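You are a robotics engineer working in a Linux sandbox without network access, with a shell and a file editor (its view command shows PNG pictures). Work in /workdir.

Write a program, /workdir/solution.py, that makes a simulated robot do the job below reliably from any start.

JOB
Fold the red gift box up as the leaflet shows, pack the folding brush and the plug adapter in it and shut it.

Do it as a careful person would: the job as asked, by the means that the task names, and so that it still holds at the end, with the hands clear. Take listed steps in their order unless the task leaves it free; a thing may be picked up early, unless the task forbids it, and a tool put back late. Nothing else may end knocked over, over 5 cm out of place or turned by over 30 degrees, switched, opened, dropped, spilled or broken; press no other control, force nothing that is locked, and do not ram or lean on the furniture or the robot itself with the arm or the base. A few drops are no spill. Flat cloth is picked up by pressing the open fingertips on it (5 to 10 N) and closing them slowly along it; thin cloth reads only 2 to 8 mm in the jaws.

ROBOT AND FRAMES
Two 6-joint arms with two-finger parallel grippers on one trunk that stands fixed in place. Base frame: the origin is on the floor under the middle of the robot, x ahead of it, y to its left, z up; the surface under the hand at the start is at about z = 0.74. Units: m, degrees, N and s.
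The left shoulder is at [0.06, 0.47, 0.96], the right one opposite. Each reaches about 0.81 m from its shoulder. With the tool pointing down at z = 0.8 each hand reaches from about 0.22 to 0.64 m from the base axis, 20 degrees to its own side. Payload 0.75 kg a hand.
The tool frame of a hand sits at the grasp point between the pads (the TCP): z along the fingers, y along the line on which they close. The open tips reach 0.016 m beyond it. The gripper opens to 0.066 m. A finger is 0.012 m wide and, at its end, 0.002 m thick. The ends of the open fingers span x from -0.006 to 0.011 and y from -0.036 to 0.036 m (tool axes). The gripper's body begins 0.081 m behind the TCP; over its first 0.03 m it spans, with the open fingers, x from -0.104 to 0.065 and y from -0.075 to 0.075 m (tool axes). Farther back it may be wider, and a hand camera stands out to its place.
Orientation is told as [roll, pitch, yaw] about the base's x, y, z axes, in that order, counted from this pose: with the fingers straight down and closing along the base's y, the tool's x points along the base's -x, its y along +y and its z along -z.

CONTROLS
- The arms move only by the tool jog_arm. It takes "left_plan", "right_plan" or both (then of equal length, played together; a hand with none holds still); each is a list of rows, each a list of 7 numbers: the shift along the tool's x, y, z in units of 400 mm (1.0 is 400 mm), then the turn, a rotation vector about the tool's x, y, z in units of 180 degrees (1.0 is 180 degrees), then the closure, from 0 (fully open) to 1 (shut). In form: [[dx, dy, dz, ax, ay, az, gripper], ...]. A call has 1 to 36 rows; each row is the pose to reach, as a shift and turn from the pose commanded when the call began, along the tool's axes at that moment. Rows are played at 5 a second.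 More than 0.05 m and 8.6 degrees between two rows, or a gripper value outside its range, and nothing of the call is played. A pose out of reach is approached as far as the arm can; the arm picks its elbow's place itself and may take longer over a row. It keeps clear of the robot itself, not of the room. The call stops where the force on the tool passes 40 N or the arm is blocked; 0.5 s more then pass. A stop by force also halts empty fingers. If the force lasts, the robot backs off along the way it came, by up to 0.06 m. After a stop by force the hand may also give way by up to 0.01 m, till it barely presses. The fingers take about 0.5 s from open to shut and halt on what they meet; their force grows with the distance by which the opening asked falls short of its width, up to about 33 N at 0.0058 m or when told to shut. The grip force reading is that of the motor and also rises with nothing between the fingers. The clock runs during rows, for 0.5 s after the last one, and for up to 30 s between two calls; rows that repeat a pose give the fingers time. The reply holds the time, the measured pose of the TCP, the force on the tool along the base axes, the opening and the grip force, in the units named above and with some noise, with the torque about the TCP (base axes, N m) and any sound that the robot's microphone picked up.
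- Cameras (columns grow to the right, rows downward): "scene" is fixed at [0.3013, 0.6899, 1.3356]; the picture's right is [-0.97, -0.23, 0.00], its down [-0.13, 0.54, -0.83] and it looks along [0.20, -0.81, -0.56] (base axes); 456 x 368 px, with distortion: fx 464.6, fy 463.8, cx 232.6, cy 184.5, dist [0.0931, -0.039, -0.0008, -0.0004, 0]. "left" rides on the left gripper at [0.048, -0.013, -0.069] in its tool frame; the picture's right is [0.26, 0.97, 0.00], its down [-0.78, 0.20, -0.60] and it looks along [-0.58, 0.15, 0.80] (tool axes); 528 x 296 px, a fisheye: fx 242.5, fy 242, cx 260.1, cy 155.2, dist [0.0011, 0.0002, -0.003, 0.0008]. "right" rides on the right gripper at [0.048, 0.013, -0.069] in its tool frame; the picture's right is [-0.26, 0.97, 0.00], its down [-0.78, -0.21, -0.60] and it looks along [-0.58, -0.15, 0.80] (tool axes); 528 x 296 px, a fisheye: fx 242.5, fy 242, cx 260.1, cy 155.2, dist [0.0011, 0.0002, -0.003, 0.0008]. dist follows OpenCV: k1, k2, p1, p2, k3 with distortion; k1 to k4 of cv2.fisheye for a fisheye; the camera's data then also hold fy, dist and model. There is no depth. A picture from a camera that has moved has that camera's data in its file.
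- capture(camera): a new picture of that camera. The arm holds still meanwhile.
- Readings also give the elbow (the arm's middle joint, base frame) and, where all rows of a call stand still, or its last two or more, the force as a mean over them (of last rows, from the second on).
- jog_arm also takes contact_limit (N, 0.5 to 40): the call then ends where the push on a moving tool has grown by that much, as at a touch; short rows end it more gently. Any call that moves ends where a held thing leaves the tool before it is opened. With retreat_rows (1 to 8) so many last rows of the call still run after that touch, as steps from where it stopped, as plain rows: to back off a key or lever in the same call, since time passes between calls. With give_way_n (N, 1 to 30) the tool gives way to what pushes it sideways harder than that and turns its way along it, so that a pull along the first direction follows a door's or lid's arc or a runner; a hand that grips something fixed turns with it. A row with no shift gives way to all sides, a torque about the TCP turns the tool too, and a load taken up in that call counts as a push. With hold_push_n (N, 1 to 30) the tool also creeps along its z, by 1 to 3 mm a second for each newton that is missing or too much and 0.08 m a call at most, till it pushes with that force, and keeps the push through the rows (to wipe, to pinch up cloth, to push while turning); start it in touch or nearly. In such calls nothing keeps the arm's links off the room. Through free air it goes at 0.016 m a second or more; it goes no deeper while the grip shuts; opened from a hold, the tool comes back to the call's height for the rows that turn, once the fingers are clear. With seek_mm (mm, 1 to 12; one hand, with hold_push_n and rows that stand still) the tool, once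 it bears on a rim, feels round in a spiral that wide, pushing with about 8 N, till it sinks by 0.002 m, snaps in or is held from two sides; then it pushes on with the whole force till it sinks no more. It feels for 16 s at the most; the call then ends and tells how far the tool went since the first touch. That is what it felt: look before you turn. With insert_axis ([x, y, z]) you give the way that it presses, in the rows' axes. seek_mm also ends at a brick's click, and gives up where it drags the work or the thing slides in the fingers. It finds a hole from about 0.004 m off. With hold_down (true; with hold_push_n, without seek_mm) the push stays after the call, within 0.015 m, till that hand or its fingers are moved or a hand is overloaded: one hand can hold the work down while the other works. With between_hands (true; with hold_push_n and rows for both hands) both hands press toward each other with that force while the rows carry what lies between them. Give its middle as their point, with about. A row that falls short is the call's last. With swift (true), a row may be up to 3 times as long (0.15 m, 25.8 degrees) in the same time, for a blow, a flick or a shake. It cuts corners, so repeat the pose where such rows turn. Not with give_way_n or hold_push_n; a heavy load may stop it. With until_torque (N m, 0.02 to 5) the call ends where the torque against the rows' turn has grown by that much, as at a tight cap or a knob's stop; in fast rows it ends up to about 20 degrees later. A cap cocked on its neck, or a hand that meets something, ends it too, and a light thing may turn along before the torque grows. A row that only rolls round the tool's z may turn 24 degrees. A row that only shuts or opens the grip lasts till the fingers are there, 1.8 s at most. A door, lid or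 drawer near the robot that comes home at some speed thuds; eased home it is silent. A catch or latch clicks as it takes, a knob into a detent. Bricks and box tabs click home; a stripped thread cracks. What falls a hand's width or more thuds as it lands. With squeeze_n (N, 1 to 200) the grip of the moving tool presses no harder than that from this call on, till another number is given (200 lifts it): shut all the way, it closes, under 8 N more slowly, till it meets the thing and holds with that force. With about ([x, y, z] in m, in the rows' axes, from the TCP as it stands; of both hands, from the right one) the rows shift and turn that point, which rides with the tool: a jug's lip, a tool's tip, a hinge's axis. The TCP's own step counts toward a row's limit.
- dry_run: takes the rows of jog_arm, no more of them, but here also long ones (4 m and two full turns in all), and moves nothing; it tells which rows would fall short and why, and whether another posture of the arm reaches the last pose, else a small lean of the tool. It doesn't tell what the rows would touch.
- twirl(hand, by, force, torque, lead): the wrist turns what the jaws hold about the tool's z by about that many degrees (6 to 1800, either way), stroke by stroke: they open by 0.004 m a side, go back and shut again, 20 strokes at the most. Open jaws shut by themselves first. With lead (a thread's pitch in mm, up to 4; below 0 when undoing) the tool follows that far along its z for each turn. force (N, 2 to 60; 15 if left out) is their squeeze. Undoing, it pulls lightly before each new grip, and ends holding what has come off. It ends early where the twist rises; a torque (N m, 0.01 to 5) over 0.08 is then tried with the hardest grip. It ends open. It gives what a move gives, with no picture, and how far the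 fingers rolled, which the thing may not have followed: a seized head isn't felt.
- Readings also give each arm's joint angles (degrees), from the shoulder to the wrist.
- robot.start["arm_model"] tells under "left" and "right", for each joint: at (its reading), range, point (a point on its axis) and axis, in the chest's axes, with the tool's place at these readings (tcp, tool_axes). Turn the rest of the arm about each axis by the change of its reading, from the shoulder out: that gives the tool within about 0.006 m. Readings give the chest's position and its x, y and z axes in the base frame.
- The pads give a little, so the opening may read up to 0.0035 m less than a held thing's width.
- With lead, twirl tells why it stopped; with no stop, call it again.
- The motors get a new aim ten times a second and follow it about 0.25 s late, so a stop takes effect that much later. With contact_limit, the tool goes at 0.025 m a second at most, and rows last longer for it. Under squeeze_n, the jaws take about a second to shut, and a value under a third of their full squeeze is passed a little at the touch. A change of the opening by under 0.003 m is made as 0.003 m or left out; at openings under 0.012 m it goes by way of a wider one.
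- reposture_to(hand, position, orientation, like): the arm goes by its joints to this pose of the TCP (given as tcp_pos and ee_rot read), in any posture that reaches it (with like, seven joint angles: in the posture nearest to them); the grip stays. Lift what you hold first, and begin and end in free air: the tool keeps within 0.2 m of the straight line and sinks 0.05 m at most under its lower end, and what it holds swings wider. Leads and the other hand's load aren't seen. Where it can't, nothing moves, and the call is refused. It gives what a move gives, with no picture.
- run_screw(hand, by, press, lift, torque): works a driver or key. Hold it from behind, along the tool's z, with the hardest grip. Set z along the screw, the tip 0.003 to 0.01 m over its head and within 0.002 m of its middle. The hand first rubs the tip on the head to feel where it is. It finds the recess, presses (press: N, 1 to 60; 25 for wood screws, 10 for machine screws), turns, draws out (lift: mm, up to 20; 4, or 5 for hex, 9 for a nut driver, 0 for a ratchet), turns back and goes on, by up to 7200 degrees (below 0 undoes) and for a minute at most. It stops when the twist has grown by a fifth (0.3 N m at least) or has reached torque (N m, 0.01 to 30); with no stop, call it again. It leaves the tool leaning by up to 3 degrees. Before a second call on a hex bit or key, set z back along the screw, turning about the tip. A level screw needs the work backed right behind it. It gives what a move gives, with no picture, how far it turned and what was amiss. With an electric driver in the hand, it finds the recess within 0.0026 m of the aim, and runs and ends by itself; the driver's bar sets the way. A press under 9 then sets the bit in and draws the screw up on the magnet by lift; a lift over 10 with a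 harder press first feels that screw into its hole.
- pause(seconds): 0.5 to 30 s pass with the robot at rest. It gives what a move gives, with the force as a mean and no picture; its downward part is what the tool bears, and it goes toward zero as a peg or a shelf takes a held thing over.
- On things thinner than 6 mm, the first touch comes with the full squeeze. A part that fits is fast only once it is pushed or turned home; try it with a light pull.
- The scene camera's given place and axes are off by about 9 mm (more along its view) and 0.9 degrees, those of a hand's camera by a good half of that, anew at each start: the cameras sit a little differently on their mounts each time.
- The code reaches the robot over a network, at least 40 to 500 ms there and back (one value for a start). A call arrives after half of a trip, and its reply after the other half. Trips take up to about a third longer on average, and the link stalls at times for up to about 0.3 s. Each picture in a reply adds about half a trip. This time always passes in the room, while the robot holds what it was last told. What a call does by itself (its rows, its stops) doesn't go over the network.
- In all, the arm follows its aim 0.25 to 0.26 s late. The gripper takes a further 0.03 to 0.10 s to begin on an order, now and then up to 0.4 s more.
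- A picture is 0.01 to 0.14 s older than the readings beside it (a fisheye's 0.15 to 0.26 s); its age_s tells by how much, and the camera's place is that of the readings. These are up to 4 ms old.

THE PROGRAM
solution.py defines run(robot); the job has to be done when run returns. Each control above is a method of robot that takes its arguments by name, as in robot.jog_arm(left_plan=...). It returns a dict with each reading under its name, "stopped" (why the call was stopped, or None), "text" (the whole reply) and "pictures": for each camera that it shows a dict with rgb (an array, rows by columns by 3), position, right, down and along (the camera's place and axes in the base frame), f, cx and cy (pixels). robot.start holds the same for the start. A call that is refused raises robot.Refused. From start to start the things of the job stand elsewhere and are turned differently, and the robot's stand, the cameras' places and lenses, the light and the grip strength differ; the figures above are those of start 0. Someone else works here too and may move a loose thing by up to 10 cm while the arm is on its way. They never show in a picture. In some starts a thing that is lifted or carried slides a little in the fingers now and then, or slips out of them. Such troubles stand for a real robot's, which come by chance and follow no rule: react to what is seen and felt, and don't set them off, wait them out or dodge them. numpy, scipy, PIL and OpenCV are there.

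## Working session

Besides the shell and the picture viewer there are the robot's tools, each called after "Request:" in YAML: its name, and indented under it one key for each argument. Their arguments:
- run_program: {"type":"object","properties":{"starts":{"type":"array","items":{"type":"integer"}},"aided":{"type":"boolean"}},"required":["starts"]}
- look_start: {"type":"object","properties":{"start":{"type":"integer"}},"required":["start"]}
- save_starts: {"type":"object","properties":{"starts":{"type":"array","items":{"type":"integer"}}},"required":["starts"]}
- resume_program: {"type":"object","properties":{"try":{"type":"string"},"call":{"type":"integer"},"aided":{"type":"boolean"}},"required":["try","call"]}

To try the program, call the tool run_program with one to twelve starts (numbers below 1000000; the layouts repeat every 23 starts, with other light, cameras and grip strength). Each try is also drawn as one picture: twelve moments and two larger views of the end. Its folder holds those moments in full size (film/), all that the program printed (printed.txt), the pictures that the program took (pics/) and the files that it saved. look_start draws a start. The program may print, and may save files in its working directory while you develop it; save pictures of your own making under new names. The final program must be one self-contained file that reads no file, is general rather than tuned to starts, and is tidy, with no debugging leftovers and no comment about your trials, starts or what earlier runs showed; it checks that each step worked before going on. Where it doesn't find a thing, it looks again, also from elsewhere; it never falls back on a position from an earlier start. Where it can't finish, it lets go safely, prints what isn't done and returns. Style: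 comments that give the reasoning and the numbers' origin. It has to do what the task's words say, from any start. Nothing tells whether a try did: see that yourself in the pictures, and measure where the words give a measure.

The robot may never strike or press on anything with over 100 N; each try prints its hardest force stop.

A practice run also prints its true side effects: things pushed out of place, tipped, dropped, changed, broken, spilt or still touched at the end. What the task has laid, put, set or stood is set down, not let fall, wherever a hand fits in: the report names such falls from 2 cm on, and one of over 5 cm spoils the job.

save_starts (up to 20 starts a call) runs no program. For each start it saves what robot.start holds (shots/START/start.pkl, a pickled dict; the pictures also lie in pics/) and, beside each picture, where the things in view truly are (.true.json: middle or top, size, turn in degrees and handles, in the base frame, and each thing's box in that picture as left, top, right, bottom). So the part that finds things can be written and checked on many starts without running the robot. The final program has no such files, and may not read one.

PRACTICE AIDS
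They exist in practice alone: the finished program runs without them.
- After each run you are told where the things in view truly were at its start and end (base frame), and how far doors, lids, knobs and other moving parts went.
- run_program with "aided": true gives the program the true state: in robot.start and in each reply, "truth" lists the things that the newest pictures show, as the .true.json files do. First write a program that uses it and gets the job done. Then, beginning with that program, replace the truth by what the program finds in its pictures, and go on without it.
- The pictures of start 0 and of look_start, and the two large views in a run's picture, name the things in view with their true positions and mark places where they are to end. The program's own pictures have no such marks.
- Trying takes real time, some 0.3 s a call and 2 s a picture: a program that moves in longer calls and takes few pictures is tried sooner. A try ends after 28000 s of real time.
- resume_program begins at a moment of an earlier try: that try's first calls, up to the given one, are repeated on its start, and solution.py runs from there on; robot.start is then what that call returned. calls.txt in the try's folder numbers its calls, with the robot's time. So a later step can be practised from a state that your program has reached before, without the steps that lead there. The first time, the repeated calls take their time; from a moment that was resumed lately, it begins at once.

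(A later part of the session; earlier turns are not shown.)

View /workdir/mont.png

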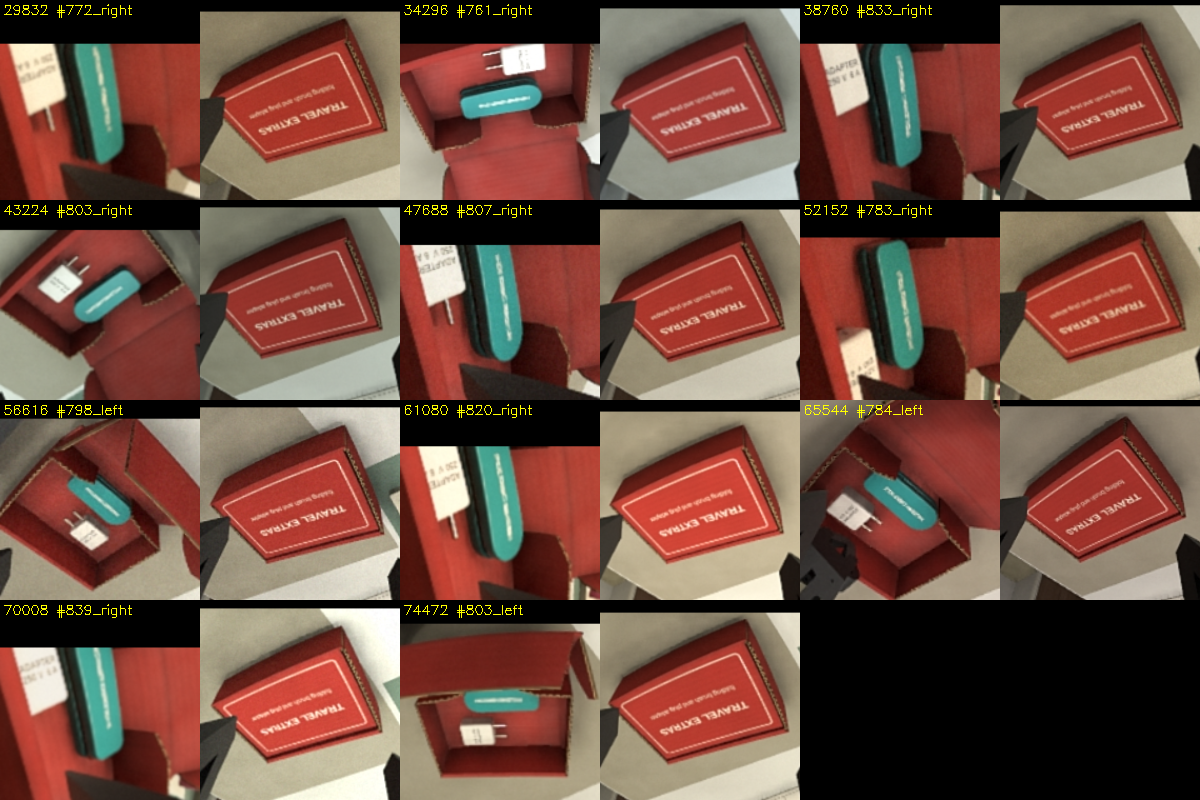

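```bash
cd /workdir && grep -n "lies where no hand" -B42 -A25 solution.py | cut -c1-130; cat seq.py | head -20; grep -n -i "squeeze_n" runs/159_start38760/calls.txt | wc -l; head -c 600 runs/159_start38760/calls.txt
```

```text
2214-
2215-def fitting_grasps(bench, item):
2216-    """The grasps with which the item fits into a slot, each with its ways down there."""
2217-    fits, fitting = fits_in(bench, item), []
2218-    for G in NEAT_GRASPS:
2219-        # The way down is nearer to the box's middle than the slot is.
2220-        ways = [move(0, -200 * slot[1, 3] * np.array([1, 1, 0]), [80, 30, 0]) @ slot @ turn(2, flip) @ G
2221-                for slot, flip in product(SLOTS[item.name], (0, 180))]
2222-        fitting.append((G, [poses for poses in ways if fits(poses, item.size[1] + 6)]))
2223-    return [(G, ways) for G, ways in fitting if ways]
2224-
2225-
2226-def clear_box_of(bench, item, arm, G, path):
2227-    """Move the box out of the way of an item's slide."""
2228-    q, card = arm.ik(down_onto(path[::2] @ G).reshape(-1, 4, 4)), bench.box.points()[::2]
2229-    distance = distance_map(item_points(item, path).reshape(-1, 3))
2230-
2231-    def suits(_, frame):
2232-        points = apply(frame, card)
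2233-        return distance[cells_of(points)].min() > 30 and arm.clearance(q, 66, points).min() > 10
2234-
2235-    bench.station([Way(None, np.array([move(0, 0, 80) @ turn(2, spin) @ DOWN]), 66, suits=suits) for spin in (0, 180)])
2236-
2237-
2238-def fetch(bench, item, fitting):
2239-    """Slide an item to where one of the fitting grasps can be made; if it is too far to be gripped, push it nearer."""
2240-    neat, around = np.reshape([G for G, _ in fitting[:22]], (-1, 4, 4)), bench.scenery(item)
2241-    # Where neither hand gets behind the item, one may still get beside it and push it toward the other shoulder.
2242-    ways = sorted(range(100, 261, 10), key=lambda way: abs(way - 180))
2243-    # A grip near its end reaches farthest, but comes last: it may squeeze the item out of the fingers.
2244-    ends = np.vstack([move(k * (item.size[0] / 2 - 20), 0, 0) @ SQUARE_GRASPS for k in (-1, 1)])
2245-    means = [(FAR_GRASPS, None), *((pushes(item, bench.items[item.name], way), way) for way in ways), (ends, None)]
2246-    for (grasps, way), things in product(means, (with_box(bench, around), around)):
2247-        later, spare = (FAR_GRASPS, 7) if way else (neat, 14)
2248-
2249-        def wanted(T):
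2250-            return any(reachable(arm, T, later, things, spare, 1) for arm in bench.arms)
2251-
2252-        if plan := plan_slide(bench, item, things, wanted, grasps, way):
2253-            if things is around:
2254-                clear_box_of(bench, item, *plan)
2255-            return (nudge if way else slide)(bench, item, *plan)
2256:    raise Trouble(f"the {item.name} lies where no hand can move it")
2257-
2258-
2259-def packing_ways(bench, item, fitting):
2260-    """Ways to lower the item into one of its slots, with grasps that an arm can make where it lies."""
2261-    T, card, ways = bench.items[item.name], raised(bench.box), []
2262-    grasps = np.reshape([G for G, _ in fitting], (-1, 4, 4))
2263-    for arm in bench.arms:
2264-        offers = []
2265-        for k in reachable(arm, T, grasps, bench.scenery(item), ENOUGH, 14):
2266-            def suits(by, frame, arm=arm, q=arm.ik(down_onto(T @ grasps[k]))):
2267-                return by is arm and arm.clearance(q, 66, apply(frame, card)).min() > 3
2268-
2269-            offers += [Way((grasps[k], poses), poses, item.size[1] + 6, suits=suits) for poses in fitting[k][1]]
2270-        ways += offers[:20]
2271-    return ways
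2272-
2273-
2274-def repacking_ways(bench, item, fitting):
2275-    """The same for an item that has fallen into the box and lies badly there."""
2276-    T, fits, gap = bench.boxed[item.name], fits_in(bench, item), item.size[1] + 10
2277-    return [Way((G, poses), np.array([*down_onto(T @ G), *poses]), gap)
2278-            for G, ways in fitting if fits(down_onto(T @ G), np.array([66, gap])) for poses in ways][:40]
2279-
2280-
2281-def centre(bench, item):
import sys,glob,numpy as np,cv2,os
d,a,b=sys.argv[1],int(sys.argv[2]),int(sys.argv[3])
P=sorted([p for p in glob.glob('runs/'+d+'/pics/*.png') if a<=int(os.path.basename(p).split('_')[0])<=b],key=lambda p:int(os.path.basename(p).split('_')[0]))
T=[]
for p in P[:24]:
    im=cv2.resize(cv2.imread(p),(320,180)); cv2.putText(im,os.path.basename(p)[:-4],(3,14),0,.45,(0,255,255),1); T.append(im)
while len(T)%4: T.append(T[0]*0)
cv2.imwrite('seq.png',np.vstack([np.hstack(T[i:i+4]) for i in range(0,len(T),4)])); print(len(P))
0
1 0.8 s reposture_to
2 1.6 s reposture_to
3 1.7 s capture
4 6.6 s jog_arm
5 7.5 s reposture_to
6 12.8 s jog_arm
7 13.7 s reposture_to
8 13.8 s capture
9 14.0 s capture
10 21.0 s capture
11 21.1 s capture
12 24.7 s jog_arm
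13 25.5 s reposture_to
14 29.2 s jog_arm
15 30.2 s reposture_to
16 30.3 s capture
17 33.3 s jog_arm
18 34.1 s reposture_to
19 34.3 s capture
20 38.5 s jog_arm
21 39.4 s reposture_to
22 39.5 s capture
23 41.3 s jog_arm
24 42.1 s reposture_to
25 42.2 s capture
26 48.2 s jog_arm
27 49.0 s reposture_to
28 49.1 s capture
29 51.5 s jog_arm
30 52.4 s reposture_to
31 52.5 s capture
3
```

View /workdir/runs/159_start38760/film.png

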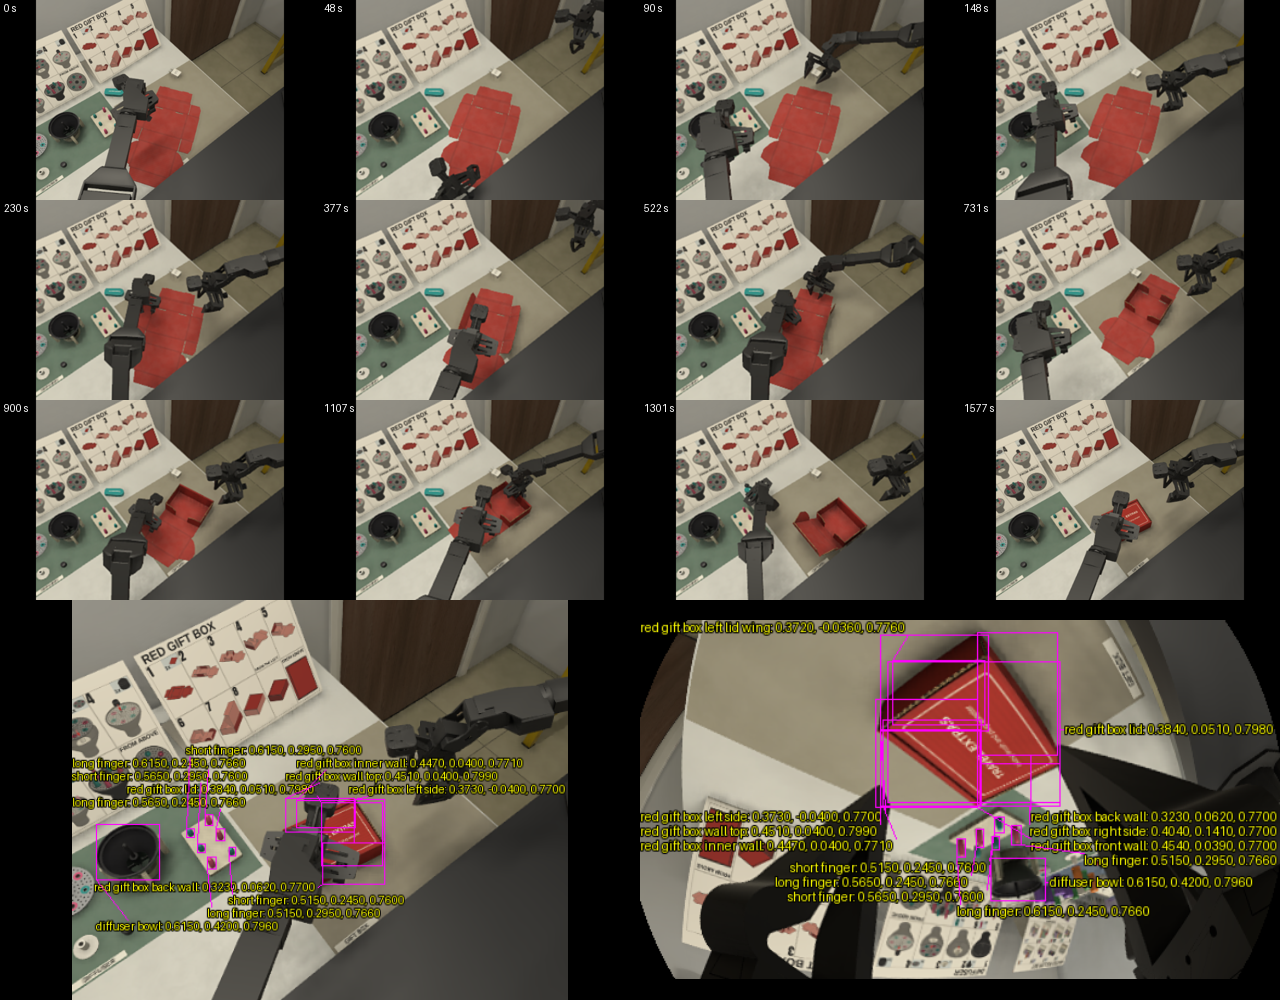

